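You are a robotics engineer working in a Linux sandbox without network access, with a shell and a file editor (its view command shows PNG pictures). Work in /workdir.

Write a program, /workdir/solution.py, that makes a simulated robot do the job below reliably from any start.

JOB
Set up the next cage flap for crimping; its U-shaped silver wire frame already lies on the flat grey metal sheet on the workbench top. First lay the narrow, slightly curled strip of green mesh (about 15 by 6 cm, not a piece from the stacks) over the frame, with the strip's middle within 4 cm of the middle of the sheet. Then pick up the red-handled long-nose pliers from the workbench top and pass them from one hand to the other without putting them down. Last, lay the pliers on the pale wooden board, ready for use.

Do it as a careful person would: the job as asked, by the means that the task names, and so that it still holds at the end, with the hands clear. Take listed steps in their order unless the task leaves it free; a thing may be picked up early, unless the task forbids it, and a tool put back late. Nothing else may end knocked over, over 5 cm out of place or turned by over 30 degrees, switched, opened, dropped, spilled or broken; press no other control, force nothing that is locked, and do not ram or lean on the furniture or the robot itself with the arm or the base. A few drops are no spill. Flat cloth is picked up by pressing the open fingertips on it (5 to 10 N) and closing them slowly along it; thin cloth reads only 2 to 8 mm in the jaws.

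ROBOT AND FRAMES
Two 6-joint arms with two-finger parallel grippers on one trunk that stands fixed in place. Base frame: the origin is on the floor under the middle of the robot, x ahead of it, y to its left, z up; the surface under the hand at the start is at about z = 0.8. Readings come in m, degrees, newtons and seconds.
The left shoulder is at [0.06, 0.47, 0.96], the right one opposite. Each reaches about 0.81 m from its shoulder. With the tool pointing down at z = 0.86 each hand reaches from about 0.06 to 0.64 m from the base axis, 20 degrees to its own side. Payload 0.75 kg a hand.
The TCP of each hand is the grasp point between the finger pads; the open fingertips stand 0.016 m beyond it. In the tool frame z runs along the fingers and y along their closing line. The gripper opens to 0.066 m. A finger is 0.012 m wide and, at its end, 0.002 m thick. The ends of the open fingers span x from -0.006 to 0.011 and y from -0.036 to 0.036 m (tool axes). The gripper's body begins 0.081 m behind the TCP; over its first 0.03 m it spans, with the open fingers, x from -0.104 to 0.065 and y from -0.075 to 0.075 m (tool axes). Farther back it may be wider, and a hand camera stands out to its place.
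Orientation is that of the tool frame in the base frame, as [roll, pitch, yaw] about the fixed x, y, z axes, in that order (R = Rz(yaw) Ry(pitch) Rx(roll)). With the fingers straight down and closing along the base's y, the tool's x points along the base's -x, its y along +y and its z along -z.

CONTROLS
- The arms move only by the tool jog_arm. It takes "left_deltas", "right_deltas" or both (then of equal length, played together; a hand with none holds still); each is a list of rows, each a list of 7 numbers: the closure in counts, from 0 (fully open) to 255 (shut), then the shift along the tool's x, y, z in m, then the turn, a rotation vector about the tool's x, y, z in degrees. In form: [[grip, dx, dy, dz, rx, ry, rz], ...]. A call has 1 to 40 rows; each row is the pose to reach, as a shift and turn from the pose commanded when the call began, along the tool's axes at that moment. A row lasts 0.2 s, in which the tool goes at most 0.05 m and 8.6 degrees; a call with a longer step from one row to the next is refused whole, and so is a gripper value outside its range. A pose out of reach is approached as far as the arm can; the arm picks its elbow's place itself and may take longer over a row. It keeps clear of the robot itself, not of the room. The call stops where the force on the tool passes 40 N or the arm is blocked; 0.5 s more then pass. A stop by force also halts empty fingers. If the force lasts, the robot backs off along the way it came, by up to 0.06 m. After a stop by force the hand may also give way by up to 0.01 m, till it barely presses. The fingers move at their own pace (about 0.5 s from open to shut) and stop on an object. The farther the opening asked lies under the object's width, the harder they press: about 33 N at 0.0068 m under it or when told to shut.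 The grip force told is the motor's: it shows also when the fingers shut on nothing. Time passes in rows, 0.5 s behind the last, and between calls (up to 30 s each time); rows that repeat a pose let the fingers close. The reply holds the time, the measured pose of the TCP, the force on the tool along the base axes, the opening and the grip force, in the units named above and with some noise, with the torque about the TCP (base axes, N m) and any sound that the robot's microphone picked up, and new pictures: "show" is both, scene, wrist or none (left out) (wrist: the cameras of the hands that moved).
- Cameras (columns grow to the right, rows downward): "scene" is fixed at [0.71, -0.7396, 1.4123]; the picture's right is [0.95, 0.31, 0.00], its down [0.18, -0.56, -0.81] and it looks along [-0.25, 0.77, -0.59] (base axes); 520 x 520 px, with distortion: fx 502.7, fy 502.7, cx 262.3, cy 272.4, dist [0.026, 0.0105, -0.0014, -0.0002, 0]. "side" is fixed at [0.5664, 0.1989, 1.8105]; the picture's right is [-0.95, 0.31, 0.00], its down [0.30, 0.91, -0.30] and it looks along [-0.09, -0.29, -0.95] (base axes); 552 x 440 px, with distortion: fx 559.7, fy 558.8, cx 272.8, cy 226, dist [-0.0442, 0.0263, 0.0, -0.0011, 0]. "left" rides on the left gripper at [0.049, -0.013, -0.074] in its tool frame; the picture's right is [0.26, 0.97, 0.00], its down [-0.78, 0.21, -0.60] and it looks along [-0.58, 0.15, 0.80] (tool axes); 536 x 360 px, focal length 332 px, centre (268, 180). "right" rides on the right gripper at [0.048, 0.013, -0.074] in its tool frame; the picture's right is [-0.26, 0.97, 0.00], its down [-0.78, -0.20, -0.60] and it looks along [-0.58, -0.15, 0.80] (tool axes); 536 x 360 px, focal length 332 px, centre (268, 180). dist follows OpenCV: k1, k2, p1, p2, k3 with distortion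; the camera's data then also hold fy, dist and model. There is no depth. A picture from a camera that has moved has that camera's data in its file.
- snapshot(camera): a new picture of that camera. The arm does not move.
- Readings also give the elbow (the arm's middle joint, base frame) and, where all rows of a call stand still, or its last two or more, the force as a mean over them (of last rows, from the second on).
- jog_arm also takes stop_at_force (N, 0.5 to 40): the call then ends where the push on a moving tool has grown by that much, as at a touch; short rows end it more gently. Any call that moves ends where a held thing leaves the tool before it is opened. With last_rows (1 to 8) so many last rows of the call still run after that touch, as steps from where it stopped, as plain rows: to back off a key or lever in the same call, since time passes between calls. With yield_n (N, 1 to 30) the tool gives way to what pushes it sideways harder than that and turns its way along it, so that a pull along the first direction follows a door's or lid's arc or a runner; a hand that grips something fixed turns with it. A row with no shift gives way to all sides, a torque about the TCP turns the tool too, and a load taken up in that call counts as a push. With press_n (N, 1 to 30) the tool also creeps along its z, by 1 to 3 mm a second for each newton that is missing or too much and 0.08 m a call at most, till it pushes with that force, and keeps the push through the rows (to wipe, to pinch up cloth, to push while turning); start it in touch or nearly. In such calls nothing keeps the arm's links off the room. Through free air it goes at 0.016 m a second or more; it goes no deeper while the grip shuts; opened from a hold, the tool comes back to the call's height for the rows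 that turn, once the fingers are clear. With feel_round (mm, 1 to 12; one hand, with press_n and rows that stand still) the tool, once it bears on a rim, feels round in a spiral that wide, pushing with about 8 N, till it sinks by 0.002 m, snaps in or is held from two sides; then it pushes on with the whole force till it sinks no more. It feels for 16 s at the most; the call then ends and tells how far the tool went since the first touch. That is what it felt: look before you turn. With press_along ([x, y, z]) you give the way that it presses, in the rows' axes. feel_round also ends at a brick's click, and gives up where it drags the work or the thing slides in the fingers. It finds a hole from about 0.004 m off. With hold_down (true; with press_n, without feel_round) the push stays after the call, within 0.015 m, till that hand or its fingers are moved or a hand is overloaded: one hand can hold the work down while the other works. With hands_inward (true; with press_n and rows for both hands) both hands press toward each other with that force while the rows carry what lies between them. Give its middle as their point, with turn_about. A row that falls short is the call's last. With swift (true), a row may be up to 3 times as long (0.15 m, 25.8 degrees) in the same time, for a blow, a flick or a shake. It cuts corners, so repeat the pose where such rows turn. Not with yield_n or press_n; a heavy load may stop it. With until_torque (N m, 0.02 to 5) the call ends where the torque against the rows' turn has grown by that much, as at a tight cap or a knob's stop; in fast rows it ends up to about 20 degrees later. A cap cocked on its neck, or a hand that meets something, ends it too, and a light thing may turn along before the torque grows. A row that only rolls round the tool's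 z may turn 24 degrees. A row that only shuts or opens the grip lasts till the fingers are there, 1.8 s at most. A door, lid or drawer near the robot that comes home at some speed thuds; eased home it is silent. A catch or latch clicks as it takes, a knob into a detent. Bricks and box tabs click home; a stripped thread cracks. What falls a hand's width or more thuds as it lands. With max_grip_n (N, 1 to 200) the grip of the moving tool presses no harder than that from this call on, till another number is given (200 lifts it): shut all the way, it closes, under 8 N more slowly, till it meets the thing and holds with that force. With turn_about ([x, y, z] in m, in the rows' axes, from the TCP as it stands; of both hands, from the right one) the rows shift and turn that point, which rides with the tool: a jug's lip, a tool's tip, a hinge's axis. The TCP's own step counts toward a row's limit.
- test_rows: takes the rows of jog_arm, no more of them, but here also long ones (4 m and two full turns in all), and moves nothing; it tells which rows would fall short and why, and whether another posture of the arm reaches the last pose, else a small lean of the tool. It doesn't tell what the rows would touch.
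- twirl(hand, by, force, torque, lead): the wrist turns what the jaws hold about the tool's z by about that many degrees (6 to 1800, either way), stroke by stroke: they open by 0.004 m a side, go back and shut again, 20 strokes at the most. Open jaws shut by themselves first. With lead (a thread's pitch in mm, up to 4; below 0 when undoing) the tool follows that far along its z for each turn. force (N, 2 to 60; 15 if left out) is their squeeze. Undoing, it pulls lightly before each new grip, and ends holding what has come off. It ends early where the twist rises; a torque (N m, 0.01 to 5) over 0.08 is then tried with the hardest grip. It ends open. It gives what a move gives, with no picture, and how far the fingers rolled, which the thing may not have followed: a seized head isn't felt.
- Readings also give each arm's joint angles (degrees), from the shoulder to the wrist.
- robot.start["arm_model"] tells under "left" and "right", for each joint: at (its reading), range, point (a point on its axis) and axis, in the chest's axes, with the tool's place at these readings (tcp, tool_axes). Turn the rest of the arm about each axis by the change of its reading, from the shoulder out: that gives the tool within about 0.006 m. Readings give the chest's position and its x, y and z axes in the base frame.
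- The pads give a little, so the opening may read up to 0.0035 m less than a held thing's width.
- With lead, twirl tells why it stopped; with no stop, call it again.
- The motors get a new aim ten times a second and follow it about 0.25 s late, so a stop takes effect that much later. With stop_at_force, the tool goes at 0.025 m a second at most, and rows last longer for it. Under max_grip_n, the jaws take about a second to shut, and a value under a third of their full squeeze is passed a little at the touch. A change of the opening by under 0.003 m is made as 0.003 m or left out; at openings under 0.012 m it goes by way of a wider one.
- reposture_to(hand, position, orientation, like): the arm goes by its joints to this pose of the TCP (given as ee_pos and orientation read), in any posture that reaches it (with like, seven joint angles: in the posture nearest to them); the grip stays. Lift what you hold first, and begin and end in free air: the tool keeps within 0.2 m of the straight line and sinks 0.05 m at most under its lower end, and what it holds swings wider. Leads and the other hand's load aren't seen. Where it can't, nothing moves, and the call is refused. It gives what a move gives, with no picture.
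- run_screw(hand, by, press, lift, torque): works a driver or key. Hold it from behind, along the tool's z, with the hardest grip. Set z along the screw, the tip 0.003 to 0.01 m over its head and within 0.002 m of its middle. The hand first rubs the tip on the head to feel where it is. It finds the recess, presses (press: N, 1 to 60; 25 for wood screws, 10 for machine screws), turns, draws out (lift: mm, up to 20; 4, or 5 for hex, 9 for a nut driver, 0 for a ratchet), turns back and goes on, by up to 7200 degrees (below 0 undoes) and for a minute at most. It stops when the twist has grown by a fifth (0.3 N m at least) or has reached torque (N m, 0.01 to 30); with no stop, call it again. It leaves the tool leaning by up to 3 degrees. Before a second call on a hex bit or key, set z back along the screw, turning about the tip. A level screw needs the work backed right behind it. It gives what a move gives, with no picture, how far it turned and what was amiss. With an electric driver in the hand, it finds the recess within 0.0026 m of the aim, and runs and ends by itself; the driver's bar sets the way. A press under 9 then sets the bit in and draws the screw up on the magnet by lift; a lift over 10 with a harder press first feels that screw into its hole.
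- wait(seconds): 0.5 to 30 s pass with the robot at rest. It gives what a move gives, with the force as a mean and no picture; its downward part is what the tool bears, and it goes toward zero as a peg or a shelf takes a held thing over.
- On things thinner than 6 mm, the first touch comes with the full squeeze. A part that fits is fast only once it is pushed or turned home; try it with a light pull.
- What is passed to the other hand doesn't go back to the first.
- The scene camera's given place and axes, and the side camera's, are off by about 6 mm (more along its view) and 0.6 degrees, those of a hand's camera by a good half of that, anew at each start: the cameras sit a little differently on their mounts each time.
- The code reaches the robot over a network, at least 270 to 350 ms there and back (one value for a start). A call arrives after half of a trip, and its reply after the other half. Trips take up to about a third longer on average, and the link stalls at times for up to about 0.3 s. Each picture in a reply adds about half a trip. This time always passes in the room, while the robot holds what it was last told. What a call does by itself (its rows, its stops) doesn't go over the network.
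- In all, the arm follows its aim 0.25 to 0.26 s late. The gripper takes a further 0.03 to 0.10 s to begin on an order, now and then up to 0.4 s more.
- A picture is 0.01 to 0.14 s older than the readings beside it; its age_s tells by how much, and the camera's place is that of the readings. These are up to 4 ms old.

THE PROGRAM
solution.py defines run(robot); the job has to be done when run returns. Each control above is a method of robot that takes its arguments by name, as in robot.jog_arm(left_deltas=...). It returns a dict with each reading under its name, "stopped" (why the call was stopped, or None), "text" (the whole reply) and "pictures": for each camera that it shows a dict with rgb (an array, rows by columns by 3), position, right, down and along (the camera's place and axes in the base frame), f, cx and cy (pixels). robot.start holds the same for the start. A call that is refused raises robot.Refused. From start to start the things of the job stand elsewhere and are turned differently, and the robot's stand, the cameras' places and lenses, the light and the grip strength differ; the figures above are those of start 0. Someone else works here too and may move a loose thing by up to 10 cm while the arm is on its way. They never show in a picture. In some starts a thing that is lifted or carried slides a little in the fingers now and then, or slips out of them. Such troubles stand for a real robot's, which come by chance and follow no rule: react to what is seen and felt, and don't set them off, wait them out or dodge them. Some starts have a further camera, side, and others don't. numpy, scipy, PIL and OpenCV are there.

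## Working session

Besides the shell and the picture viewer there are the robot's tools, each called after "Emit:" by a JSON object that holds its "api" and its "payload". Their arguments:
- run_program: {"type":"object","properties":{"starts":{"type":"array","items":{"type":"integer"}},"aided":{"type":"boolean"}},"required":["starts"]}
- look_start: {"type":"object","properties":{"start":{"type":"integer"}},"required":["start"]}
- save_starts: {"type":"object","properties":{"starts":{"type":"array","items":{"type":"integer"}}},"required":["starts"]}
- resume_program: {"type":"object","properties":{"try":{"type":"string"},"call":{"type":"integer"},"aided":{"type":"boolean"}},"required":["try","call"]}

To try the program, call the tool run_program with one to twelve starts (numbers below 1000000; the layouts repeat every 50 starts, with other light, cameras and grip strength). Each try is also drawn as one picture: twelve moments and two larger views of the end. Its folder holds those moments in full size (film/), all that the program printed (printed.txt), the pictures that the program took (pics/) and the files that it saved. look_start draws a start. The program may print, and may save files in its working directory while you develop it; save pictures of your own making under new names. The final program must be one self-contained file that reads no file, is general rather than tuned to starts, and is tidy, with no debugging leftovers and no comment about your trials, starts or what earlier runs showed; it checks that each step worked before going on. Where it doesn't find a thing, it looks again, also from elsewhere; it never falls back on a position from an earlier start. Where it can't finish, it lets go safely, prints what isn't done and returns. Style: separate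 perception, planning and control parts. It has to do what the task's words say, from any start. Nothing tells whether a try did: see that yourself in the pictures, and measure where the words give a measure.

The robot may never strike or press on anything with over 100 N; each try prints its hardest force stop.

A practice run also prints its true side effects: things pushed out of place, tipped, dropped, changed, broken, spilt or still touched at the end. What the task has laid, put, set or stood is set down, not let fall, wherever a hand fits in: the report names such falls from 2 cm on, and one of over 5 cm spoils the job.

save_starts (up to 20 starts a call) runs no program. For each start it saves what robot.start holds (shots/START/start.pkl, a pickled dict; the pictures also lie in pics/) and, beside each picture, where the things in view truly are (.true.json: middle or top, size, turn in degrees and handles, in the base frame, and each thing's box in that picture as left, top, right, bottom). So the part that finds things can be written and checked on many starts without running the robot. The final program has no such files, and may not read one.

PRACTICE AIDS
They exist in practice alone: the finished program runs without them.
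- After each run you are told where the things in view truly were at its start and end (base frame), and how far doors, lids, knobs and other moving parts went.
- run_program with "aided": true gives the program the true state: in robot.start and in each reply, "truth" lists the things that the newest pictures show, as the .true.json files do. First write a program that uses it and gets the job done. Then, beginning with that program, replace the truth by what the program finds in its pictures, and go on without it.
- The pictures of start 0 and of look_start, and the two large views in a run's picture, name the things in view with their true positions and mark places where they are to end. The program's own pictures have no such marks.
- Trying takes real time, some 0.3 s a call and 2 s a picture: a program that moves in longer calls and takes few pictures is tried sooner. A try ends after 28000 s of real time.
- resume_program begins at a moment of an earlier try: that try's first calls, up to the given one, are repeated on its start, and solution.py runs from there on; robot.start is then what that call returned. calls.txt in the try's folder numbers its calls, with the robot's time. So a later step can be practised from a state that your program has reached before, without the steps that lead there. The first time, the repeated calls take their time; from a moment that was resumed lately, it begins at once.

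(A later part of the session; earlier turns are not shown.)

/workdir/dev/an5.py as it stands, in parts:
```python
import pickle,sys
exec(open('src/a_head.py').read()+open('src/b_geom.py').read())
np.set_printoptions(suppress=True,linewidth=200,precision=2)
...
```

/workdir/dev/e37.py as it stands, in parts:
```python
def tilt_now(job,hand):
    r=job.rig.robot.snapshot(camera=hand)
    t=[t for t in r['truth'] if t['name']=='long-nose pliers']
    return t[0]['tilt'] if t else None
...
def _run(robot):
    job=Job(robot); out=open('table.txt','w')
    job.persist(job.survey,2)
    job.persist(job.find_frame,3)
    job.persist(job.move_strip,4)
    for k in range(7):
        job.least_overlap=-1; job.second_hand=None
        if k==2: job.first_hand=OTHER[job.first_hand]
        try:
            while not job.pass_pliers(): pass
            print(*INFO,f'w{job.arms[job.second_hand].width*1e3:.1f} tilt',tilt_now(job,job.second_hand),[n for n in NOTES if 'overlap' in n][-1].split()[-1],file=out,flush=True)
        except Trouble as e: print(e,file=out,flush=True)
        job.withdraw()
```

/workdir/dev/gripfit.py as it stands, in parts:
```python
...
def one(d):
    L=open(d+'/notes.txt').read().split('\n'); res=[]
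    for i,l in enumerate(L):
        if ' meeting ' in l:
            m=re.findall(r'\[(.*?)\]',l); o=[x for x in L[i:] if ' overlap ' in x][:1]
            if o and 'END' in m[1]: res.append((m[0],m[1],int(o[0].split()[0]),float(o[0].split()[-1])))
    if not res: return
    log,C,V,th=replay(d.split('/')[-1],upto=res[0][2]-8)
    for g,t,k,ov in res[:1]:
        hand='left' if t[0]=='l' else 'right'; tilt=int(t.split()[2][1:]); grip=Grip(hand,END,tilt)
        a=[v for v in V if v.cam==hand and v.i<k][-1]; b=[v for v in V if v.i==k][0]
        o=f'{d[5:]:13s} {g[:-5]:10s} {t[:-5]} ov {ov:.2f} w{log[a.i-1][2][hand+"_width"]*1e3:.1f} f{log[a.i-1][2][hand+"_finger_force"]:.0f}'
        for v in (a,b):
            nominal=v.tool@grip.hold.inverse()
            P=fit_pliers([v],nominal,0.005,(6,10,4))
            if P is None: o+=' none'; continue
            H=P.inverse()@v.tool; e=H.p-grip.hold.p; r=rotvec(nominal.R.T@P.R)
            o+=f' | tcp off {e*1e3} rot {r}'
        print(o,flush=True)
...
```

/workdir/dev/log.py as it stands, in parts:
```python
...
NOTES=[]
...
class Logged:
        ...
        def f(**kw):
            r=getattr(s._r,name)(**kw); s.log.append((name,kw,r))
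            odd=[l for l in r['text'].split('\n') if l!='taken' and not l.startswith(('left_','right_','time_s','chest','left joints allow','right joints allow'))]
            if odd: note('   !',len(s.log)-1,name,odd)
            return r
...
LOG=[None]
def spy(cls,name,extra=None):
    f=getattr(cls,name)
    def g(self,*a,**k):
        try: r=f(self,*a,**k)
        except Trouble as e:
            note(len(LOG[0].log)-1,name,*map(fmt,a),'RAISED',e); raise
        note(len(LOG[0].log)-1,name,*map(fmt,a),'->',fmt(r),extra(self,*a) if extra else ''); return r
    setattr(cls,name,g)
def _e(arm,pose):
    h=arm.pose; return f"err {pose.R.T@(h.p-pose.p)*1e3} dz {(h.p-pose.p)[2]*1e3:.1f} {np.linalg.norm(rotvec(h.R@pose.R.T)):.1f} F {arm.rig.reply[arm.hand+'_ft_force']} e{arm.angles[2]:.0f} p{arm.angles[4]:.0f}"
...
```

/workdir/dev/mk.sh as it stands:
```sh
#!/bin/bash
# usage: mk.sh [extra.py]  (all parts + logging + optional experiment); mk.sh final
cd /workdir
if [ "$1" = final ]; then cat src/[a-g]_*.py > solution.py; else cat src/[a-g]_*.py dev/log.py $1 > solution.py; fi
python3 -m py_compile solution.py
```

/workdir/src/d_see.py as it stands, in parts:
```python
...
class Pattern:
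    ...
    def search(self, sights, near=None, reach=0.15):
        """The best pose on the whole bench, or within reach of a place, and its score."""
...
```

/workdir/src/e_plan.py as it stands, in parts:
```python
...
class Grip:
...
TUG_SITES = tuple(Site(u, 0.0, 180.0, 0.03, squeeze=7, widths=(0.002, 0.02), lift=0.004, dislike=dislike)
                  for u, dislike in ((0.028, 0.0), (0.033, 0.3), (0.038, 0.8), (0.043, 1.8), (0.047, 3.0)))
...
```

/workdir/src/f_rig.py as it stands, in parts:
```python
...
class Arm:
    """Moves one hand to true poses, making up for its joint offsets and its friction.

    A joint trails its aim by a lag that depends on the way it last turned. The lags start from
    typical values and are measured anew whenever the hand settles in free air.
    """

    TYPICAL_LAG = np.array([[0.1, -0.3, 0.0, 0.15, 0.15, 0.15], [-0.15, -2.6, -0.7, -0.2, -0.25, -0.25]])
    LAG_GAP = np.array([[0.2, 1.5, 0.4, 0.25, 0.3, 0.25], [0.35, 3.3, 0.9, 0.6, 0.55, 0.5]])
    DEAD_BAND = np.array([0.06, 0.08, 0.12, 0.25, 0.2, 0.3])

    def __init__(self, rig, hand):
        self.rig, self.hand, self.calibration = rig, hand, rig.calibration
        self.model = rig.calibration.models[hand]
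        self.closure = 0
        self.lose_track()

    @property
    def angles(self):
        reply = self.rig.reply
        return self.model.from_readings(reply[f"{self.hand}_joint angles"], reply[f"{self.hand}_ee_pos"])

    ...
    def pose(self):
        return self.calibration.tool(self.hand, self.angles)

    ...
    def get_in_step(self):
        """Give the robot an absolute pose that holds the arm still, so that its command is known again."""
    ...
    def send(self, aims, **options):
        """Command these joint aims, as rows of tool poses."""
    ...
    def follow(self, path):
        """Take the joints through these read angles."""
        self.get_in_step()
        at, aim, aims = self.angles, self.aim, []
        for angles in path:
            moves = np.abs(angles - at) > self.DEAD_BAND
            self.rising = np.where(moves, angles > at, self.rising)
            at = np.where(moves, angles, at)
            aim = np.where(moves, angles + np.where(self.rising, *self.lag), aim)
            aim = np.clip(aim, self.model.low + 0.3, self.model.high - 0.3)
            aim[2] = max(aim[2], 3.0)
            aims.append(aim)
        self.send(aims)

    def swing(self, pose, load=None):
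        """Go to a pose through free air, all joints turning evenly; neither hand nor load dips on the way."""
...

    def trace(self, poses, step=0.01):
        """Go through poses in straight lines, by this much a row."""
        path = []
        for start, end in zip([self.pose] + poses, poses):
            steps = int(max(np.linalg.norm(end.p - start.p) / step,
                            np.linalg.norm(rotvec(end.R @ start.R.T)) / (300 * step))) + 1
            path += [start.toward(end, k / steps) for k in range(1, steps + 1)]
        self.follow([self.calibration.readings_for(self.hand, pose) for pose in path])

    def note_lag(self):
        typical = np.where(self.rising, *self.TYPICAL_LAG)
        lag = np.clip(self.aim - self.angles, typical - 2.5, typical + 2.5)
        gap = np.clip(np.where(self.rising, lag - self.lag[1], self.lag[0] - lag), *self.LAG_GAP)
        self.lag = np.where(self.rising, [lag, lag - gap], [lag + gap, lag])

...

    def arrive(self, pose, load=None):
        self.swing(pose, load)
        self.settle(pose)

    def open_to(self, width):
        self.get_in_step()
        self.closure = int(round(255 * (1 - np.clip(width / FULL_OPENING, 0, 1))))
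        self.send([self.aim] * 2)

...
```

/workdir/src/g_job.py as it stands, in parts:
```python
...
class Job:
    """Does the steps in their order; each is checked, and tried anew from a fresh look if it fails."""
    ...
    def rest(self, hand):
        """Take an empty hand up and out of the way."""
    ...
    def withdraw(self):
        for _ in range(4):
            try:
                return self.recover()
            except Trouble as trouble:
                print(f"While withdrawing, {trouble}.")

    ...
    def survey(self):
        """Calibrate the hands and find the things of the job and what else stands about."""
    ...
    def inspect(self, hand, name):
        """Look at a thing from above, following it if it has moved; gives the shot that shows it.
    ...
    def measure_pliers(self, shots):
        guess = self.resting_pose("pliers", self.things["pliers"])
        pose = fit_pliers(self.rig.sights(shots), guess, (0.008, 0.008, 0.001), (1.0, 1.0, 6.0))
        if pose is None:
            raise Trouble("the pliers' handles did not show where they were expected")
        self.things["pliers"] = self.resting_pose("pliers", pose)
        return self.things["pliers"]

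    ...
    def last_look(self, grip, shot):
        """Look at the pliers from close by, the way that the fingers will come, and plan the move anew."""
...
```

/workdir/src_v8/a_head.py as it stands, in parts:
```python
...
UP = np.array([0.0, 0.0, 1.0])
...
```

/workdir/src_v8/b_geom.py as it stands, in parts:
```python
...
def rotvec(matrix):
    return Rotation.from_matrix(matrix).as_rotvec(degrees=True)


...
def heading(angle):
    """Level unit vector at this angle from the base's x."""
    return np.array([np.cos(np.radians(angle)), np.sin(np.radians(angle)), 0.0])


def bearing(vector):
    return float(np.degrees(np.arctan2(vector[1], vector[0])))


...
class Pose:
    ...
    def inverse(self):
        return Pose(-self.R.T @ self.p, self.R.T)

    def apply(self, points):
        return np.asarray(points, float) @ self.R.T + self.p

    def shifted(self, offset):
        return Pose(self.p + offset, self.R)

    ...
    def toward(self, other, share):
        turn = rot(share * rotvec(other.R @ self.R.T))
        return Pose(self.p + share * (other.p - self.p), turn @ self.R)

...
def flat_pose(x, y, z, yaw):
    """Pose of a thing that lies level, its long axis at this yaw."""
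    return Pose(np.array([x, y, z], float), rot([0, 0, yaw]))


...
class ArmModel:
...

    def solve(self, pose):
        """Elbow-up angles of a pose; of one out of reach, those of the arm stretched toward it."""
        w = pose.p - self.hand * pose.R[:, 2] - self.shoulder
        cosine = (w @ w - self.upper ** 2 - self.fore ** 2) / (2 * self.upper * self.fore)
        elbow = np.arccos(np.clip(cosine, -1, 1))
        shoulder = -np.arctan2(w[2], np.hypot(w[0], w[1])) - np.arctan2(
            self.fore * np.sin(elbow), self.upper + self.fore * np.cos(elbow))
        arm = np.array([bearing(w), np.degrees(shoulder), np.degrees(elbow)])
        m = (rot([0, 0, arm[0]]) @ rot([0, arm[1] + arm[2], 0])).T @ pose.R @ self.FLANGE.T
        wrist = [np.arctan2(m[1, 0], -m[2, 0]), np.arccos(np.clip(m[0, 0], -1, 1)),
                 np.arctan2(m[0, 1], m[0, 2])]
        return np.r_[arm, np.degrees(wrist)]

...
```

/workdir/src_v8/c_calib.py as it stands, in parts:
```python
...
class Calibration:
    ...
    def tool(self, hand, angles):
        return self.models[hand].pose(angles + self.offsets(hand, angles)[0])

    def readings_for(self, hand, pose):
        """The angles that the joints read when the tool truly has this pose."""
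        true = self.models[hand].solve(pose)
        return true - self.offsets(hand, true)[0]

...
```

```bash
cd /workdir; python3 - <<'E'
import glob,re
for d in sorted(glob.glob('runs/0[4-6]*')):
    try: L=open(d+'/notes.txt').read().split('\n'); pr=open(d+'/printed.txt').read()
    except: continue
    if 'one' not in pr: continue
    out=[];last=''
    for i,l in enumerate(L):
        if 'last_look' in l: m=re.search(r'Move \S+ \[(.*?)\]',l); last=m.group(1) if m else '?'
        m=re.search(r'squeeze (5|7|10|14) -> None (w\S+)',l)
        if m:
            nxt=' '.join(L[i+1:i+3]); e=re.search(r' e(\d+) ',L[i-1])
            out.append(f"{last.replace(', 0.0','').replace(' ','')} F{m.group(1)} {m.group(2)} e{e.group(1) if e else ''} {'LOST' if 'left the tool' in nxt else 'STOP' if 'RAISED' in nxt else 'ok'}")
    if out: print(d[5:], 'DONE' if 'Done:' in pr else 'FAIL', ' ; '.join(out))
E
```

```text
040_start11 FAIL l(0.028)t57k20 F14 w8.4 e28 LOST ; l(0.028)t57k20 F14 w0.0 e ok ; l(0.035)t57k0 F14 w9.5 e29 ok ; l(0.035)t57k0 F14 w7.2 e ok
040_start17 DONE r(0.041)t57k0 F14 w8.2 e27 LOST ; r(0.041)t57k0 F14 w0.5 e ok ; r(0.011)t50k0 F14 w14.9 e38 ok
040_start22 DONE r(0.035)t57k0 F14 w10.0 e27 ok ; r(0.011)t44k0 F14 w15.0 e42 ok
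040_start36 FAIL r(0.041)t57k-20 F14 w0.0 e28 ok ; r(0.047)t57k-30 F14 w0.0 e28 ok
045_start11 DONE l(0.041)t50k10 F14 w0.0 e27 ok ; l(0.035)t57k10 F14 w7.9 e28 ok ; l(0.041)t57k0 F14 w7.6 e ok ; l(0.041)t57k0 F14 w0.0 e ok ; l(0.011)t44k0 F14 w14.9 e ok
045_start36 DONE r(0.041)t57k-20 F14 w0.0 e28 ok ; r(0.035)t57k-20 F14 w9.9 e27 ok ; r(0.011)t44k-10 F14 w14.9 e45 ok
045_start61 FAIL l(0.028)t54k10 F14 w11.2 e25 ok ; l(0.035)t57k10 F14 w0.0 e26 ok
045_start86 FAIL r(0.041)t57k-20 F14 w0.0 e27 ok ; r(0.041)t57k-40 F14 w0.0 e27 ok
047_start61 DONE l(0.038)t50k10 F5 w9.6 e25 STOP ; l(0.033)t54k0 F7 w10.3 e LOST ; l(0.011)t50k0 F14 w14.9 e ok
047_start67 DONE r(0.043)t57k0 F7 w8.5 e29 ok ; r(0.011)t50k0 F14 w14.8 e28 ok
047_start72 DONE r(0.038)t57k0 F7 w9.4 e29 ok ; r(0.011)t50k0 F14 w15.2 e38 ok
047_start86 DONE r(0.033)t57k-30 F5 w8.7 e26 ok ; r(0.043)t57k0 F7 w8.4 e27 ok ; r(0.011)t50k0 F14 w14.8 e35 ok
048_start14 DONE r(0.011)t54k-10 F14 w14.8 e33 ok
048_start18 DONE r(-0.086,-0.0205)t44k-10 F14 w10.6 e34 ok
048_start19 DONE r(0.019)t57k0 F10 w15.4 e29 ok
048_start7 DONE l(0.011)t44k20 F14 w14.8 e36 ok
048_start8 FAIL l(0.011)t57k-20 F14 w14.9 e33 ok
053_start22 FAIL r(0.038)t54k0 F7 w9.0 e26 ok ; r(0.011)t50k0 F14 w15.0 e38 ok
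054_start22 FAIL r(0.038)t54k0 F7 w9.5 e25 LOST
054_start8 FAIL l(0.011)t57k-20 F14 w14.9 e32 ok
055_start15 DONE r(0.011)t44k10 F14 w15.0 e36 ok
055_start22 DONE r(0.038)t54k0 F7 w9.0 e26 ok ; r(0.011)t50k0 F14 w15.0 e38 ok
055_start23 DONE r(0.011)t44k10 F14 w15.0 e35 ok
055_start24 DONE l(-0.086,-0.0205)t44k30 F14 w10.6 e36 ok
055_start7 DONE l(0.011)t44k20 F14 w14.8 e36 ok
055_start8 DONE l(0.011)t57k-20 F14 w14.9 e32 ok
056_start28 DONE r(0.011)t50k10 F14 w15.0 e37 ok
056_start29 DONE r(0.033)t57k10 F5 w11.0 e29 ok ; r(0.038)t57k0 F7 w8.7 e29 ok ; r(0.011)t50k0 F14 w15.2 e37 ok
056_start31 DONE r(0.011)t54k-10 F14 w15.0 e38 ok
056_start34 DONE r(0.011)t57k30 F14 w15.0 e28 ok
056_start35 DONE l(0.011)t44k0 F14 w15.0 e41 ok
057_start68 DONE r(-0.086,-0.0205)t44k-10 F14 w10.4 e34 ok
058_start111 DONE l(0.033)t54k10 F5 w11.0 e26 ok ; l(0.033)t54k10 F5 w10.6 e26 ok ; l(0.033)t57k0 F7 w10.4 e30 ok ; l(0.011)t44k0 F14 w14.8 e34 ok
058_start117 DONE r(0.043)t57k0 F7 w7.3 e29 ok ; r(0.011)t50k0 F14 w15.0 e35 ok
058_start122 DONE r(0.038)t57k0 F7 w9.5 e30 ok ; r(0.011)t50k0 F14 w14.9 e39 ok
058_start136 DONE r(0.043)t57k-20 F5 w8.4 e26 ok ; r(0.038)t57k-10 F5 w9.7 e28 ok ; r(0.043)t57k0 F7 w8.4 e29 ok ; r(0.011)t44k0 F14 w14.7 e31 ok
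058_start161 DONE l(0.038)t50k10 F5 w8.6 e25 ok ; l(0.033)t54k10 F5 w11.3 e26 ok ; l(0.033)t57k0 F7 w11.2 e29 ok ; l(0.011)t44k0 F14 w14.9 e36 ok
058_start167 FAIL r(0.047)t57k0 F7 w7.2 e30 LOST
058_start172 DONE r(0.038)t57k0 F7 w9.5 e29 ok ; r(0.011)t44k0 F14 w15.0 e32 ok
058_start186 FAIL r(0.043)t57k-20 F5 w4.7 e28 ok ; r(0.047)t57k-10 F5 w4.6 e27 ok
065_start307 DONE l(0.011)t44k20 F14 w15.0 e35 ok
065_start308 DONE l(0.011)t57k-20 F14 w15.0 e33 ok
065_start309 DONE l(0.011)t57k0 F14 w14.8 e28 ok
068_start311 DONE l(0.028)t54k10 F5 w13.0 e24 ok ; l(0.038)t54k0 F7 w9.4 e30 LOST ; l(0.011)t57k0 F14 w14.9 e30 ok
068_start313 DONE r(0.011)t50k0 F14 w15.0 e27 ok
068_start314 DONE r(0.011)t54k-10 F14 w14.8 e36 ok
068_start315 DONE r(0.011)t44k10 F14 w15.0 e37 ok
068_start317 FAIL r(0.043)t57k0 F7 w8.5 e27 LOST ; r(0.047)t57k10 F5 w6.1 e27 ok
068_start318 DONE r(-0.086,-0.0205)t50k-10 F14 w10.4 e39 ok
068_start319 DONE r(0.019)t57k0 F10 w15.1 e27 ok
069_start322 DONE r(0.038)t54k0 F7 w9.1 e25 ok ; r(0.011)t50k0 F14 w15.1 e38 ok
069_start323 DONE r(0.011)t44k10 F14 w15.0 e35 ok
069_start324 DONE l(-0.086,-0.0205)t44k30 F14 w10.4 e36 ok
069_start328 DONE r(0.011)t50k10 F14 w15.0 e40 ok
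069_start329 FAIL r(0.033)t57k10 F5 w9.9 e29 ok ; r(0.038)t57k0 F7 w8.8 e28 LOST
```

```bash
cd /workdir; cat > dev/e38.py <<'E'
def tp(reply):
    t=[t for t in reply['truth'] if t['name']=='long-nose pliers']
    if not t: return None
    t=t[0]; P=flat_pose(*t['centre'],t['yaw']); return flat_pose(*P.apply([0.024,0.0097,0])[:2],0.807,t['yaw'])
def quiet(f,*a,**k):
    try: f(*a,**k); return ''
    except Trouble as e: return 'L' if 'left the tool' in str(e) else 'S'
def run(robot):
    robot=LOG[0]=Logged(robot)
    try: exp(robot)
    except Exception: print(traceback.format_exc()[-200:])
    finally: open('notes.txt','w').write('\n'.join(NOTES)+'\n')
def gentle(arm,pose,step):
    """trace, with the joints' slack taken up first"""
    arm.get_in_step()
    goal=arm.calibration.readings_for(arm.hand,arm.pose.toward(pose,0.5)); at=arm.angles
    moves=np.abs(goal-at)>arm.DEAD_BAND
    flip=moves&((goal>at)!=arm.rising)
    arm.rising=np.where(moves,goal>at,arm.rising)
    arm.send([np.where(flip,at+np.where(arm.rising,*arm.lag),arm.aim)])
    arm.trace([pose],step)
def exp(robot):
    job=Job(robot); job.survey(); hand='right' if job.things['pliers'].yaw<0 else 'left'
    shot=job.inspect(hand,'pliers'); job.measure_pliers([shot])
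    job.last_look(Grip(hand,TUG_SITES[0],50),shot)
    seen=job.things['pliers']; T=tp(robot.snapshot(camera=hand)); bias=seen.p-T.p; dyaw=seen.yaw-T.yaw; home=seen
    def now():
        T=tp(robot.snapshot(camera=hand)) or tp(robot.snapshot(camera='scene'))
        return flat_pose(*T.p+bias,T.yaw+dyaw)
    arm=job.arms[hand]; P=home
    out=open('table.txt','w'); rng=np.random.default_rng(int(abs(seen.p[1])*1e6))
    sh=arm.model.shoulder
    def radius(P): return np.linalg.norm((P.apply([0.052,0,0])-sh)[:2])
    r0=0.712
    for k in range(20):
        if radius(P)>0.762: print('lost',file=out); break
        u=0.042 if radius(P)<0.752 else 0.047; dz=0.004
        force=[7,14,33,4][k%4]
        g=Grip(hand,replace(TUG_SITES[0],u=u),57,0); tool=(P@g.hold).shifted(dz*UP)
        quiet(arm.open_to,0.03); quiet(arm.open_to,0.03)
        s0=quiet(arm.glide_to,tool,heading(P.yaw+180))
        s1=quiet(arm.squeeze,force)
        w=arm.width; f=job.rig.reply[hand+"_finger_force"]; z2=arm.pose.p[2]-tool.p[2]+dz
        o=f'F{force:02d} h{z2*1e3:.1f} u{u*1e3:.0f} e{arm.angles[2]:.0f} {s0}{s1} w{w*1e3:.1f} f{f:.0f}'
        a=arm.pose; back=heading(P.yaw); L=max(radius(P)-r0,0)
        plan=[('slow',L+0.01,0,True)]+[[('up',L+0.01,0.008,True),('dn',L+0.01,-0.008,True),('lev',L+0.01,0,True)],[('dn',L+0.01,-0.008,True),('up',L+0.01,0.008,True),('lev',L+0.01,0,True)]][(k//4)%2]+[('out',L-0.005,0,True),('fast',L+0.02,0.002,False),('home',L,0,True)]
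        for name,d,up,soft in plan:
            goal=a.shifted(d*back+up*UP)
            s2=quiet(gentle,arm,goal,0.003) if soft else quiet(arm.trace,[goal],0.008)
            o+=f' |{name}{s2} z{(arm.pose.p[2]-a.p[2]+z2)*1e3:.0f} w{arm.width*1e3:.1f}'
            if s2 or arm.width<0.002: break
        moved=(arm.pose.p-a.p)@back
        quiet(arm.open_to,0.03); quiet(arm.open_to,0.03); quiet(job.back_off,arm)
        Q=now(); d=P.inverse()@Q; P=Q; print(o,f'slip {(moved-d.p[0])*1e3:.0f} yaw {d.yaw:.0f}',file=out,flush=True)
    job.withdraw(); job.rest(hand)
E
dev/mk.sh dev/e38.py
```

```text
(no output)
```

Emit:
{"api": "run_program", "payload": {"starts": [13,19,22], "aided": true}}

```text
start 13: the program ran to its end; ended at 191 s after 106 calls; force stops 0; side effects: nose pliers was dragged, not carried; picture: runs/070_start13/film.png
truly, at the start (base frame, m): curled fifteen by six centimetre mesh panel middle [0.308, -0.078, 0.807], turned -164.0 degrees; zinc sheet middle [0.41, -0.28, 0.801], turned -90.0 degrees; long-nose pliers middle [0.712, -0.034, 0.807], turned -151.0 degrees; cage base board middle [0.38, 0.1, 0.807], turned 0.0 degrees; wire frame middle [0.451, -0.259, 0.803], turned -90.0 degrees; bottle cap middle [0.589, -0.481, 0.995], turned -70.0 degrees; water bottle middle [0.589, -0.481, 0.899], turned -70.0 degrees; mesh square middle [0.741, 0.083, 0.848], turned -90.0 degrees; mesh square middle [0.742, 0.083, 0.846], turned -90.0 degrees; mesh square middle [0.742, 0.083, 0.844], turned -90.0 degrees; spike stand middle [0.726, 0.083, 0.867], turned -90.0 degrees; mesh square middle [0.742, 0.083, 0.842], turned -90.0 degrees; finished mesh flap middle [0.598, 0.244, 0.822], turned 138.0 degrees; mesh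 square middle [0.743, 0.083, 0.84], turned -90.0 degrees; mesh square middle [0.742, 0.083, 0.838], turned -91.0 degrees; finished mesh flap middle [0.601, 0.246, 0.825], turned 137.0 degrees
truly, at the end (base frame, m): curled fifteen by six centimetre mesh panel middle [0.308, -0.078, 0.807], turned -164.0 degrees; zinc sheet middle [0.41, -0.28, 0.801], turned -90.0 degrees; long-nose pliers middle [0.784, 0.009, 0.807], turned -151.0 degrees; cage base board middle [0.38, 0.1, 0.807], turned 0.0 degrees; wire frame middle [0.451, -0.259, 0.803], turned -90.0 degrees; bottle cap middle [0.589, -0.481, 0.995], turned -70.0 degrees; water bottle middle [0.589, -0.481, 0.899], turned -70.0 degrees
truly, parts that move: row of wire tips turns from 0 (shut) to 120 (open) degrees: -0 at the start, -0 to -0 on the way, -0 at the end; long-nose pliers handle turns from 0 (shut) to 30 (open) degrees: 0 at the start, 0 to 0 on the way, -0 at the end; row of wire tips turns from 0 (shut) to 120 (open) degrees: -0 at the start, -0 to -0 on the way, -0 at the end; row of wire tips turns from 0 (shut) to 120 (open) degrees: -0 at the start, -0 to -0 on the way, -0 at the end; row of wire tips turns from 0 (shut) to 120 (open) degrees: -0 at the start, -0 to -0 on the way, -0 at the end; row of wire tips turns from 0 (shut) to 120 (open) degrees: -0 at the start, -0 to -0 on the way, -0 at the end; row of wire tips turns from 0 (shut) to 120 (open) degrees: -0 at the start, -0 to -0 on the way, -0 at the end; row of wire tips turns from 0 (shut) to 120 (open) degrees: -0 at the start, -0 to -0 on the way, -0 at the end

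start 19: the program ran to its end; ended at 875 s after 527 calls; force stops 0; side effects: none; picture: runs/070_start19/film.png
truly, at the start (base frame, m): curled fifteen by six centimetre mesh panel middle [0.348, -0.027, 0.807], turned 163.0 degrees; zinc sheet middle [0.41, -0.23, 0.801], turned -90.0 degrees; long-nose pliers middle [0.699, 0.015, 0.807], turned -151.0 degrees; cage base board middle [0.38, 0.15, 0.807], turned 0.0 degrees; wire frame middle [0.451, -0.209, 0.803], turned -90.0 degrees; bottle cap middle [0.589, -0.431, 0.995], turned -70.0 degrees; water bottle middle [0.589, -0.431, 0.899], turned -70.0 degrees; mesh square middle [0.741, 0.133, 0.848], turned -90.0 degrees; mesh square middle [0.742, 0.133, 0.846], turned -90.0 degrees; mesh square middle [0.742, 0.133, 0.844], turned -90.0 degrees; finished mesh flap middle [0.598, 0.294, 0.822], turned 138.0 degrees; mesh square middle [0.742, 0.133, 0.842], turned -90.0 degrees; spike stand middle [0.726, 0.133, 0.867], turned -90.0 degrees; finished mesh flap middle [0.597, 0.302, 0.829], turned 138.0 degrees; finished mesh flap middle [0.601, 0.296, 0.825], turned 137.0 degrees; mesh square middle [0.743, 0.133, 0.84], turned -90.0 degrees
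truly, at the end (base frame, m): curled fifteen by six centimetre mesh panel middle [0.348, -0.027, 0.807], turned 163.0 degrees; zinc sheet middle [0.41, -0.23, 0.801], turned -90.0 degrees; long-nose pliers middle [0.684, 0.007, 0.807], turned -133.0 degrees; cage base board middle [0.38, 0.15, 0.807], turned 0.0 degrees; wire frame middle [0.451, -0.209, 0.803], turned -90.0 degrees; bottle cap middle [0.589, -0.431, 0.995], turned -70.0 degrees; water bottle middle [0.589, -0.431, 0.899], turned -70.0 degrees
truly, parts that move: row of wire tips turns from 0 (shut) to 120 (open) degrees: -0 at the start, -0 to -0 on the way, -0 at the end; row of wire ends turns from 0 (shut) to 100 (open) degrees: 0 at the start, 0 to 0 on the way, -0 at the end; row of wire tips turns from 0 (shut) to 120 (open) degrees: -0 at the start, -0 to -0 on the way, -0 at the end; long-nose pliers handle turns from 0 (shut) to 30 (open) degrees: 0 at the start, 0 to 0 on the way, -0 at the end; row of wire tips turns from 0 (shut) to 120 (open) degrees: -0 at the start, -0 to -0 on the way, -0 at the end; row of wire tips turns from 0 (shut) to 120 (open) degrees: -0 at the start, -0 to -0 on the way, -0 at the end; row of wire tips turns from 0 (shut) to 120 (open) degrees: 0 at the start, 0 to 0 on the way, 0 at the end; row of wire tips turns from 0 (shut) to 120 (open) degrees: -0 at the start, -0 to -0 on the way, -0 at the end

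start 22: the program ran to its end; ended at 870 s after 544 calls; force stops 0; side effects: nose pliers was dragged, not carried; picture: runs/070_start22/film.png
truly, at the start (base frame, m): curled fifteen by six centimetre mesh panel middle [0.427, -0.029, 0.807], turned 106.0 degrees; zinc sheet middle [0.46, -0.23, 0.801], turned -90.0 degrees; long-nose pliers middle [0.729, -0.002, 0.807], turned -139.0 degrees; cage base board middle [0.353, 0.202, 0.807], turned -68.0 degrees; wire frame middle [0.501, -0.209, 0.803], turned -90.0 degrees; bottle cap middle [0.639, -0.431, 0.995], turned -70.0 degrees
truly, at the end (base frame, m): curled fifteen by six centimetre mesh panel middle [0.427, -0.029, 0.807], turned 106.0 degrees; zinc sheet middle [0.46, -0.23, 0.801], turned -90.0 degrees; long-nose pliers middle [0.684, 0.006, 0.807], turned -145.0 degrees; cage base board middle [0.353, 0.202, 0.807], turned -68.0 degrees; wire frame middle [0.501, -0.209, 0.803], turned -90.0 degrees; bottle cap middle [0.639, -0.431, 0.995], turned -70.0 degrees
truly, parts that move: long-nose pliers handle turns from 0 (shut) to 30 (open) degrees: 0 at the start, 0 to 0 on the way, 0 at the end; row of wire tips turns from 0 (shut) to 120 (open) degrees: -0 at the start, -0 to -0 on the way, -0 at the end; row of wire tips turns from 0 (shut) to 120 (open) degrees: -0 at the start, -0 to -0 on the way, -0 at the end; row of wire tips turns from 0 (shut) to 120 (open) degrees: -0 at the start, -0 to -0 on the way, -0 at the end; row of wire tips turns from 0 (shut) to 120 (open) degrees: -0 at the start, -0 to -0 on the way, -0 at the end; row of wire tips turns from 0 (shut) to 120 (open) degrees: -0 at the start, -0 to -0 on the way, -0 at the end; row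 of wire tips turns from 0 (shut) to 120 (open) degrees: 0 at the start, 0 to 0 on the way, 0 at the end; row of wire tips turns from 0 (shut) to 120 (open) degrees: -0 at the start, -0 to -0 on the way, -0 at the end
```

```bash
cd /workdir; for d in runs/070_*; do echo == $d; cut -c1-200 $d/table.txt; done
```

```text
== runs/070_start13
F07 h3.1 u42 e52  w8.2 f17 |slow z4 w8.0 |up z10 w8.0 |dn z-0 w7.9 |lev z4 w7.8 |out z4 w7.7 |fast z6 w6.8 |home z4 w6.7 slip 5 yaw 2
F14 h3.5 u42 e50  w8.0 f14 |slow z4 w8.0 |up z10 w7.9 |dn z0 w7.9 |lev z4 w7.8 |out z4 w7.7 |fastL z5 w0.0 slip 41 yaw -1
F33 h4.5 u42 e33  w7.8 f25 |slow z6 w7.6 |up z12 w7.6 |dnL z-0 w0.0 slip 88 yaw -1
lost
== runs/070_start19
F07 h4.2 u42 e42  w8.2 f19 |slow z4 w8.0 |up z10 w7.8 |dn z-0 w7.8 |lev z6 w7.7 |out z5 w7.7 |fast z7 w7.4 |home z5 w7.4 slip 3 yaw 2
F14 h4.3 u42 e49  w7.5 f24 |slow z5 w7.4 |up z10 w7.4 |dn z-1 w7.2 |lev z5 w7.0 |out z5 w7.0 |fast z6 w6.7 |home z5 w6.6 slip 4 yaw 1
F33 h3.4 u42 e48  w6.9 f31 |slow z4 w6.7 |up z8 w6.7 |dn z-0 w6.7 |lev z0 w6.7 |out z5 w6.6 |fast z5 w6.4 |home z5 w6.2 slip 4 yaw 2
F04 h3.5 u42 e47  w8.5 f6 |slow z5 w8.3 |up z13 w8.3 |dn z-1 w8.2 |lev z5 w8.2 |out z3 w8.2 |fast z7 w7.8 |home z4 w7.7 slip 3 yaw 1
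F07 h2.7 u42 e48  w8.2 f21 |slow z3 w8.0 |dnL z-1 w0.0 slip 21 yaw 5
F14 h3.6 u42 e44  w7.7 f24 |slow z5 w7.5 |dn z-1 w7.4 |up z7 w7.4 |lev z1 w7.2 |out z5 w7.0 |fast z5 w6.9 |home z5 w6.7 slip 3 yaw 0
F33 h4.6 u42 e48  w7.4 f30 |slow z5 w7.4 |dn z-1 w7.2 |up z10 w7.0 |lev z2 w7.0 |out z4 w6.9 |fast z7 w6.7 |home z5 w6.6 slip 3 yaw 1
F04 h3.6 u42 e48  w7.7 f23 |slow z4 w7.5 |dn z-1 w7.5 |up z11 w7.4 |lev z1 w7.2 |out z4 w7.0 |fast z7 w7.0 |home z4 w6.7 slip 3 yaw 1
F07 h3.3 u42 e48  w8.0 f20 |slow z3 w7.8 |up z9 w7.8 |dnL z-1 w0.0 slip 39 yaw -1
F14 h3.8 u42 e33  w8.2 f13 |slow z7 w7.7 |up z15 w7.7 |dn z-1 w7.4 |lev z5 w7.4 |out z4 w7.2 |fast z9 w7.0 |home z5 w6.9 slip 3 yaw 0
F33 h3.3 u42 e49  w7.7 f31 |slow z4 w7.7 |up z9 w7.7 |dn z-1 w6.7 |lev z2 w6.7 |out z4 w6.6 |fast z5 w6.6 |home z4 w6.4 slip 3 yaw 0
F04 h1.8 u42 e48  w8.3 f5 |slow z2 w8.2 |up z8 w8.2 |dnL z-1 w0.0 slip 24 yaw 1
F07 h5.1 u42 e41  w8.2 f20 |slow z8 w7.8 |dn z0 w7.7 |up z16 w7.7 |lev z5 w7.5 |out z6 w7.4 |fast z12 w7.4 |home z6 w7.0 slip 2 yaw -0
F14 h3.3 u42 e48  w7.8 f15 |slow z2 w7.8 |dnL z-1 w0.0 slip 20 yaw 2
F33 h6.3 u42 e44  w7.0 f31 |slow z7 w6.9 |dn z0 w6.7 |up z15 w6.7 |lev z8 w6.6 |out z6 w6.6 |fast z10 w6.4 |home z6 w6.2 slip 4 yaw -0
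F04 h3.9 u42 e47  w8.5 f6 |slow z4 w8.5 |dn z-1 w8.3 |up z10 w8.2 |lev z3 w8.0 |out z4 w7.8 |fast z7 w7.8 |home z4 w7.7 slip 3 yaw 1
F07 h3.6 u42 e46  w7.8 f21 |slow z4 w7.8 |up z8 w7.8 |dn z-1 w7.4 |lev z4 w7.0 |out z4 w7.0 |fast z4 w6.9 |home z4 w6.7 slip 4 yaw -0
F14 h2.3 u42 e47  w7.7 f23 |slow z3 w7.5 |up z8 w7.5 |dn z-1 w6.1 |lev z4 w5.8 |out z4 w5.6 |fast z5 w5.4 |home z3 w5.3 slip 8 yaw 1
F33 h3.5 u42 e44  w7.0 f31 |slow z4 w6.9 |up z9 w6.7 |dn z-0 w6.7 |lev z2 w6.7 |out z4 w6.6 |fast z5 w6.4 |home z5 w6.2 slip 3 yaw 1
F04 h4.4 u42 e46  w8.5 f6 |slow z4 w8.3 |up z10 w8.3 |dn z-1 w8.3 |lev z4 w8.2 |out z4 w8.2 |fast z6 w8.2 |home z5 w7.8 slip 2 yaw 0
== runs/070_start22
F07 h4.7 u42 e32  w7.3 f14 |slow z8 w7.0 |up z13 w7.0 |dn z0 w7.0 |lev z6 w7.0 |out z6 w7.0 |fast z10 w6.7 |home z6 w6.7 slip 4 yaw 0
F14 h2.4 u42 e46  w8.0 f15 |slow z3 w7.7 |up z9 w7.7 |dn z-2 w7.5 |lev z3 w7.5 |out z3 w7.5 |fast z5 w6.3 |home z4 w6.3 slip 5 yaw 0
F33 h3.7 u42 e45  w7.0 f20 |slow z4 w7.0 |up z10 w7.0 |dn z-1 w6.7 |lev z5 w6.7 |out z5 w6.5 |fast z5 w6.5 |home z5 w6.5 slip 4 yaw 0
F04 h4.5 u42 e46  w8.0 f13 |slow z6 w7.7 |up z14 w7.7 |dn z-1 w7.5 |lev z5 w7.5 |out z5 w7.5 |fast z8 w7.5 |home z5 w7.3 slip 3 yaw 0
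F07 h5.1 u42 e47  w7.5 f13 |slow z7 w7.5 |dn z1 w7.5 |up z14 w7.3 |lev z5 w7.3 |out z5 w7.3 |fast z8 w7.0 |home z5 w7.0 slip 4 yaw 0
F14 h3.5 u42 e47  w8.0 f15 |slow z3 w8.0 |dn z-2 w7.7 |up z10 w7.5 |lev z3 w7.5 |out z4 w7.5 |fast z4 w7.3 |home z4 w7.0 slip 3 yaw 0
F33 h3.7 u42 e46  w7.7 f20 |slow z5 w7.7 |dn z-2 w7.3 |up z11 w7.3 |lev z3 w7.0 |out z4 w7.0 |fast z7 w7.0 |home z5 w6.7 slip 3 yaw 0
F04 h3.4 u42 e47  w8.0 f5 |slow z5 w8.0 |dn z-2 w8.0 |up z13 w8.0 |lev z1 w7.7 |out z3 w7.7 |fast z8 w7.5 |home z4 w7.5 slip 2 yaw -1
F07 h3.6 u42 e47  w8.0 f13 |slow z4 w8.0 |up z12 w8.0 |dn z-2 w7.7 |lev z4 w7.5 |out z4 w7.5 |fast z6 w7.5 |home z4 w7.3 slip 3 yaw -0
F14 h4.0 u42 e47  w7.5 f16 |slow z5 w7.5 |up z12 w7.3 |dn z-2 w7.3 |lev z4 w7.3 |out z4 w7.0 |fast z7 w7.0 |home z5 w7.0 slip 3 yaw -0
F33 h4.0 u42 e47  w6.3 f20 |slow z6 w6.3 |up z12 w6.0 |dn z-1 w6.0 |lev z5 w6.0 |out z5 w6.0 |fast z7 w5.7 |home z5 w5.7 slip 5 yaw -1
F04 h3.7 u42 e46  w8.3 f5 |slow z6 w8.3 |up z13 w8.0 |dn z-2 w8.0 |lev z5 w8.0 |out z4 w7.7 |fast z9 w7.7 |home z4 w7.5 slip 2 yaw 0
F07 h4.1 u42 e47  w7.7 f14 |slow z4 w7.5 |dn z-2 w7.5 |up z12 w7.5 |lev z4 w7.5 |out z4 w7.3 |fast z6 w7.3 |home z5 w7.0 slip 2 yaw -1
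F14 h3.2 u42 e47  w8.0 f15 |slow z3 w8.0 |dn z-1 w8.0 |up z11 w7.7 |lev z3 w7.7 |out z3 w7.5 |fast z6 w6.5 |home z4 w6.5 slip 5 yaw 1
F33 h3.8 u42 e46  w7.5 f20 |slow z5 w7.5 |dn z-1 w5.7 |up z13 w5.7 |lev z4 w5.5 |out z5 w5.5 |fast z7 w5.5 |home z5 w5.5 slip 7 yaw 1
F04 h3.4 u42 e45  w7.7 f11 |slow z4 w7.5 |dn z-2 w7.5 |up z11 w7.3 |lev z1 w7.3 |out z4 w7.0 |fast z6 w7.0 |home z4 w7.0 slip 4 yaw -0
F07 h2.5 u42 e46  w8.0 f13 |slow z3 w8.0 |up z10 w7.7 |dn z-2 w7.7 |lev z3 w7.7 |out z3 w7.5 |fast z6 w7.5 |home z4 w7.5 slip 3 yaw -1
F14 h3.9 u42 e47  w8.0 f11 |slow z5 w6.7 |up z12 w6.5 |dn z1 w5.5 |lev z7 w5.5 |out z5 w5.5 |fastL z9 w0.0 slip 12 yaw 1
F33 h3.4 u42 e51  w7.7 f20 |slow z3 w7.5 |up z10 w7.5 |dn z-2 w7.5 |lev z4 w7.3 |out z5 w7.3 |fast z6 w7.0 |home z4 w7.0 slip 3 yaw 1
F04 h5.3 u42 e49  w8.3 f4 |slowL z8 w0.0 slip 7 yaw -6
```

```bash
cd /workdir; cp -r src src_v9; python3 - <<'E'
import re
p='src/b_geom.py'; s=open(p).read()
s=s.replace('''    def solve(self, pose):
''','''    def at_elbow(self, pose, elbow):
        """The pose shifted level, in line with the shoulder, to where the elbow has this angle."""
        w = pose.p - self.hand * pose.R[:, 2] - self.shoulder
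        span = np.linalg.norm([self.upper, 0.0, 0.0] + self.fore * heading(elbow))
        return pose.shifted((np.sqrt(span ** 2 - w[2] ** 2) - np.hypot(w[0], w[1])) * heading(bearing(w)))

    def solve(self, pose):
''')
open(p,'w').write(s)
p='src/f_rig.py'; s=open(p).read()
s=s.replace('''    A joint trails its aim by a lag that depends on the way it last turned. The lags start from
    typical values and are measured anew whenever the hand settles in free air.
''','''    A joint trails its aim by a lag that depends on the way it last turned. The lags start from
    typical values and are measured anew whenever the hand settles in free air. With the elbow
    nearly straight, friction reads as a force that stops the arm, unless shoulder and elbow
    turn the same way; so there the arm only goes up while it stretches and down while it bends.
''')
s=s.replace('''    DEAD_BAND = np.array([0.06, 0.08, 0.12, 0.25, 0.2, 0.3])
''','''    DEAD_BAND = np.array([0.06, 0.08, 0.12, 0.25, 0.2, 0.3])
    BEND = np.array([0.0, -0.15, 0.3, 0.0, -0.15, 0.0])
    EASY_ELBOW = 32.0
''')
s=s.replace('''        """Take the joints through these read angles."""
''','''        """Take the joints through these read angles; those that turn back first take up their lag."""
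''')
s=s.replace('''            self.rising = np.where(moves, angles > at, self.rising)
            at = np.where(moves, angles, at)
            aim = np.where(moves, angles + np.where(self.rising, *self.lag), aim)
            aim = np.clip(aim, self.model.low + 0.3, self.model.high - 0.3)
            aim[2] = max(aim[2], 3.0)
            aims.append(aim)
        self.send(aims)
''','''            turning = moves & ((angles > at) != self.rising)
            self.rising = self.rising ^ turning
            lag = np.where(self.rising, *self.lag)
            if turning.any() and not aims:
                aims.append(np.where(turning, at + lag, aim))
            at, aim = np.where(moves, angles, at), np.where(moves, angles + lag, aim)
            aims.append(aim)
        aims = np.clip(aims, self.model.low + 0.3, self.model.high - 0.3)
        aims[:, 2] = np.maximum(aims[:, 2], 3.0)
        self.send(aims)
''')
s=s.replace('''    def trace(self, poses, step=0.01):
        """Go through poses in straight lines, by this much a row."""
        path = []
        for start, end in zip([self.pose] + poses, poses):
            steps = int(max(np.linalg.norm(end.p - start.p) / step,
                            np.linalg.norm(rotvec(end.R @ start.R.T)) / (300 * step))) + 1
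            path += [start.toward(end, k / steps) for k in range(1, steps + 1)]
        self.follow([self.calibration.readings_for(self.hand, pose) for pose in path])
''','''    def way_through(self, poses, step):
        way = []
        for start, end in zip([self.pose] + poses, poses):
            steps = int(max(np.linalg.norm(end.p - start.p) / step,
                            np.linalg.norm(rotvec(end.R @ start.R.T)) / (300 * step))) + 1
            way += [start.toward(end, k / steps) for k in range(1, steps + 1)]
        return way

    def trace(self, poses, step=0.01):
        """Go through poses in straight lines, by this much a row."""
        self.follow([self.calibration.readings_for(self.hand, pose) for pose in self.way_through(poses, step)])

    def lever(self, poses, step):
        """Go up or down through poses as well as shoulder and wrist alone can; the elbow barely follows."""
        elbow = self.model.solve(self.pose)[2]
        path = np.array([self.calibration.readings_for(self.hand, self.model.at_elbow(pose, elbow))
                         for pose in self.way_through(poses, step)])
        self.follow(path + np.sign(path[-1, 1] - self.angles[1]) * self.BEND)
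''')
s=s.replace('''    def arrive(self, pose, load=None):
''','''    def stretch_to(self, pose):
        """Stretch the arm out high over a pose and come down to it; tells whether its height is true."""
        goal = self.calibration.readings_for(self.hand, pose)
        self.swing(self.model.at_elbow(pose.shifted(0.04 * UP), max(goal[2] + 5, self.EASY_ELBOW)))
        goal[1:3] = self.angles[1] - 1.5, goal[2] - 1.0
        self.follow(np.linspace(self.angles, goal, 7)[1:])
        for up, step in ((0.03, 0.02), (0.012, 0.006), (0.004, 0.004), (0.0, 0.004)):
            self.note_lag()
            self.lever([pose.shifted(up * UP)], step)
        return abs(self.pose.p[2] - pose.p[2]) < 0.0013

    def unstretch(self):
        """Raise the stretched arm, and then bend it till it can move freely again."""
        bend = max(self.EASY_ELBOW - self.angles[2], 1.0)
        self.lever([self.pose.shifted(0.012 * UP)], 0.006)
        self.lever([self.pose.shifted((0.05 + self.model.fore * np.radians(bend)) * UP)], 0.02)
        self.follow(self.angles + np.outer(np.linspace(0.2, 1, 5), [0, 1, bend, 0, -bend / 2, 0]))

    def arrive(self, pose, load=None):
''')
open(p,'w').write(s)
E
cat > dev/e39.py <<'E'
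def tp(reply):
    t=[t for t in reply['truth'] if t['name']=='long-nose pliers']
    if not t: return None
    t=t[0]; P=flat_pose(*t['centre'],t['yaw']); return flat_pose(*P.apply([0.024,0.0097,0])[:2],0.807,t['yaw'])
def quiet(f,*a,**k):
    try: f(*a,**k); return ''
    except Trouble as e: return 'L' if 'left the tool' in str(e) else 'S'
def run(robot):
    robot=LOG[0]=Logged(robot)
    try: exp(robot)
    except Exception: print(traceback.format_exc()[-400:])
    finally: open('notes.txt','w').write('\n'.join(NOTES)+'\n')
spy(Arm,'lever',lambda s,p,*a:_e(s,p[-1])); spy(Arm,'follow',lambda s,p,*a:f"{s.angles-p[-1]} F{np.linalg.norm(s.rig.reply[s.hand+'_ft_force']):.0f}")
def exp(robot):
    job=Job(robot); job.survey(); hand='right' if job.things['pliers'].yaw<0 else 'left'
    shot=job.inspect(hand,'pliers'); job.measure_pliers([shot])
    job.last_look(Grip(hand,TUG_SITES[0],50),shot)
    P=job.things['pliers']; arm=job.arms[hand]; sh=arm.model.shoulder; out=open('table.txt','w')
    b=bearing(P.p-sh)+(-4.5 if hand=='right' else -5)
    arm.open_to(0.03)
    for tilt,e in ((57,12),(60,9),(62,9),(64,9),(66,12),(57,18)):
        g=Grip(hand,TUG_SITES[0],tilt); Q=flat_pose(*(sh+0.8*heading(b))[:2],0.807,b+180)
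        tool=arm.model.at_elbow(Q@g.hold,e)
        s=quiet(arm.stretch_to,tool.shifted(0.008*UP)); o=f't{tilt} e{e} {s} {_e(arm,tool.shifted(0.008*UP))}'
        for up in (0.004,0.0,-0.005,-0.01):
            s=quiet(arm.lever,[tool.shifted(up*UP)],0.003); o+=f' |{s} {(arm.pose.p-tool.p)[2]*1e3:.1f} r{np.linalg.norm(rotvec(arm.pose.R@tool.R.T)):.1f}'
        o+=' '+quiet(arm.unstretch)
        print(o,file=out,flush=True)
    job.withdraw(); job.rest(hand)
E
dev/mk.sh dev/e39.py
```

```text
(no output)
```

Emit:
{"api": "run_program", "payload": {"starts": [22,0]}}

```text
start 22: the program ran to its end; ended at 411 s after 115 calls; force stops 0; side effects: none; picture: runs/071_start22/film.png
truly, at the start (base frame, m): curled fifteen by six centimetre mesh panel middle [0.427, -0.029, 0.807], turned 106.0 degrees; zinc sheet middle [0.46, -0.23, 0.801], turned -90.0 degrees; long-nose pliers middle [0.729, -0.002, 0.807], turned -139.0 degrees; cage base board middle [0.353, 0.202, 0.807], turned -68.0 degrees; wire frame middle [0.501, -0.209, 0.803], turned -90.0 degrees; bottle cap middle [0.639, -0.431, 0.995], turned -70.0 degrees
truly, at the end (base frame, m): curled fifteen by six centimetre mesh panel middle [0.427, -0.029, 0.807], turned 106.0 degrees; zinc sheet middle [0.46, -0.23, 0.801], turned -90.0 degrees; long-nose pliers middle [0.729, -0.002, 0.807], turned -139.0 degrees; cage base board middle [0.353, 0.202, 0.807], turned -68.0 degrees; wire frame middle [0.501, -0.209, 0.803], turned -90.0 degrees; bottle cap middle [0.639, -0.431, 0.995], turned -70.0 degrees
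truly, parts that move: long-nose pliers handle turns from 0 (shut) to 30 (open) degrees: 0 at the start, 0 to 0 on the way, 0 at the end; spanner jaw slides from 0 (shut) to 18 (open) mm: 0 at the start, 0 to 0 on the way, 0 at the end; pipe wrench hook slides from 0 (shut) to 18 (open) mm: 0 at the start, 0 to 0 on the way, 0 at the end; croppers handle turns from 0 (shut) to 45 (open) degrees: -0 at the start, -0 to -0 on the way, -0 at the end

start 0: the program ran to its end; ended at 264 s after 126 calls; force stops 30, the hardest at 40 N; side effects: none; picture: runs/071_start0/film.png
truly, at the start (base frame, m): curled fifteen by six centimetre mesh panel middle [0.48, -0.037, 0.807], turned 1.0 degrees; zinc sheet middle [0.46, -0.23, 0.801], turned -90.0 degrees; long-nose pliers middle [0.777, 0.01, 0.807], turned 156.0 degrees; cage base board middle [0.334, 0.16, 0.807], turned 84.0 degrees; wire frame middle [0.501, -0.209, 0.803], turned -90.0 degrees; bottle cap middle [0.639, -0.431, 0.995], turned -70.0 degrees
truly, at the end (base frame, m): curled fifteen by six centimetre mesh panel middle [0.48, -0.037, 0.807], turned 1.0 degrees; zinc sheet middle [0.46, -0.23, 0.801], turned -90.0 degrees; long-nose pliers middle [0.777, 0.01, 0.807], turned 156.0 degrees; cage base board middle [0.334, 0.16, 0.807], turned 84.0 degrees; wire frame middle [0.501, -0.209, 0.803], turned -90.0 degrees; bottle cap middle [0.639, -0.431, 0.995], turned -70.0 degrees
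truly, parts that move: long-nose pliers handle turns from 0 (shut) to 30 (open) degrees: 0 at the start, 0 to 0 on the way, 0 at the end; row of wire tips turns from 0 (shut) to 120 (open) degrees: -0 at the start, -0 to -0 on the way, -0 at the end; row of wire ends turns from 0 (shut) to 100 (open) degrees: -0 at the start, -0 to -0 on the way, -0 at the end; row of wire tips turns from 0 (shut) to 120 (open) degrees: -0 at the start, -0 to -0 on the way, -0 at the end; row of wire ends turns from 0 (shut) to 100 (open) degrees: 0 at the start, 0 to 0 on the way, 0 at the end; row of wire tips turns from 0 (shut) to 120 (open) degrees: -0 at the start, -0 to -0 on the way, -0 at the end; row of wire ends turns from 0 (shut) to 100 (open) degrees: -0 at the start, -0 to -0 on the way, -0 at the end; row of wire tips turns from 0 (shut) to 120 (open) degrees: -0 at the start, -0 to -0 on the way, -0 at the end
```

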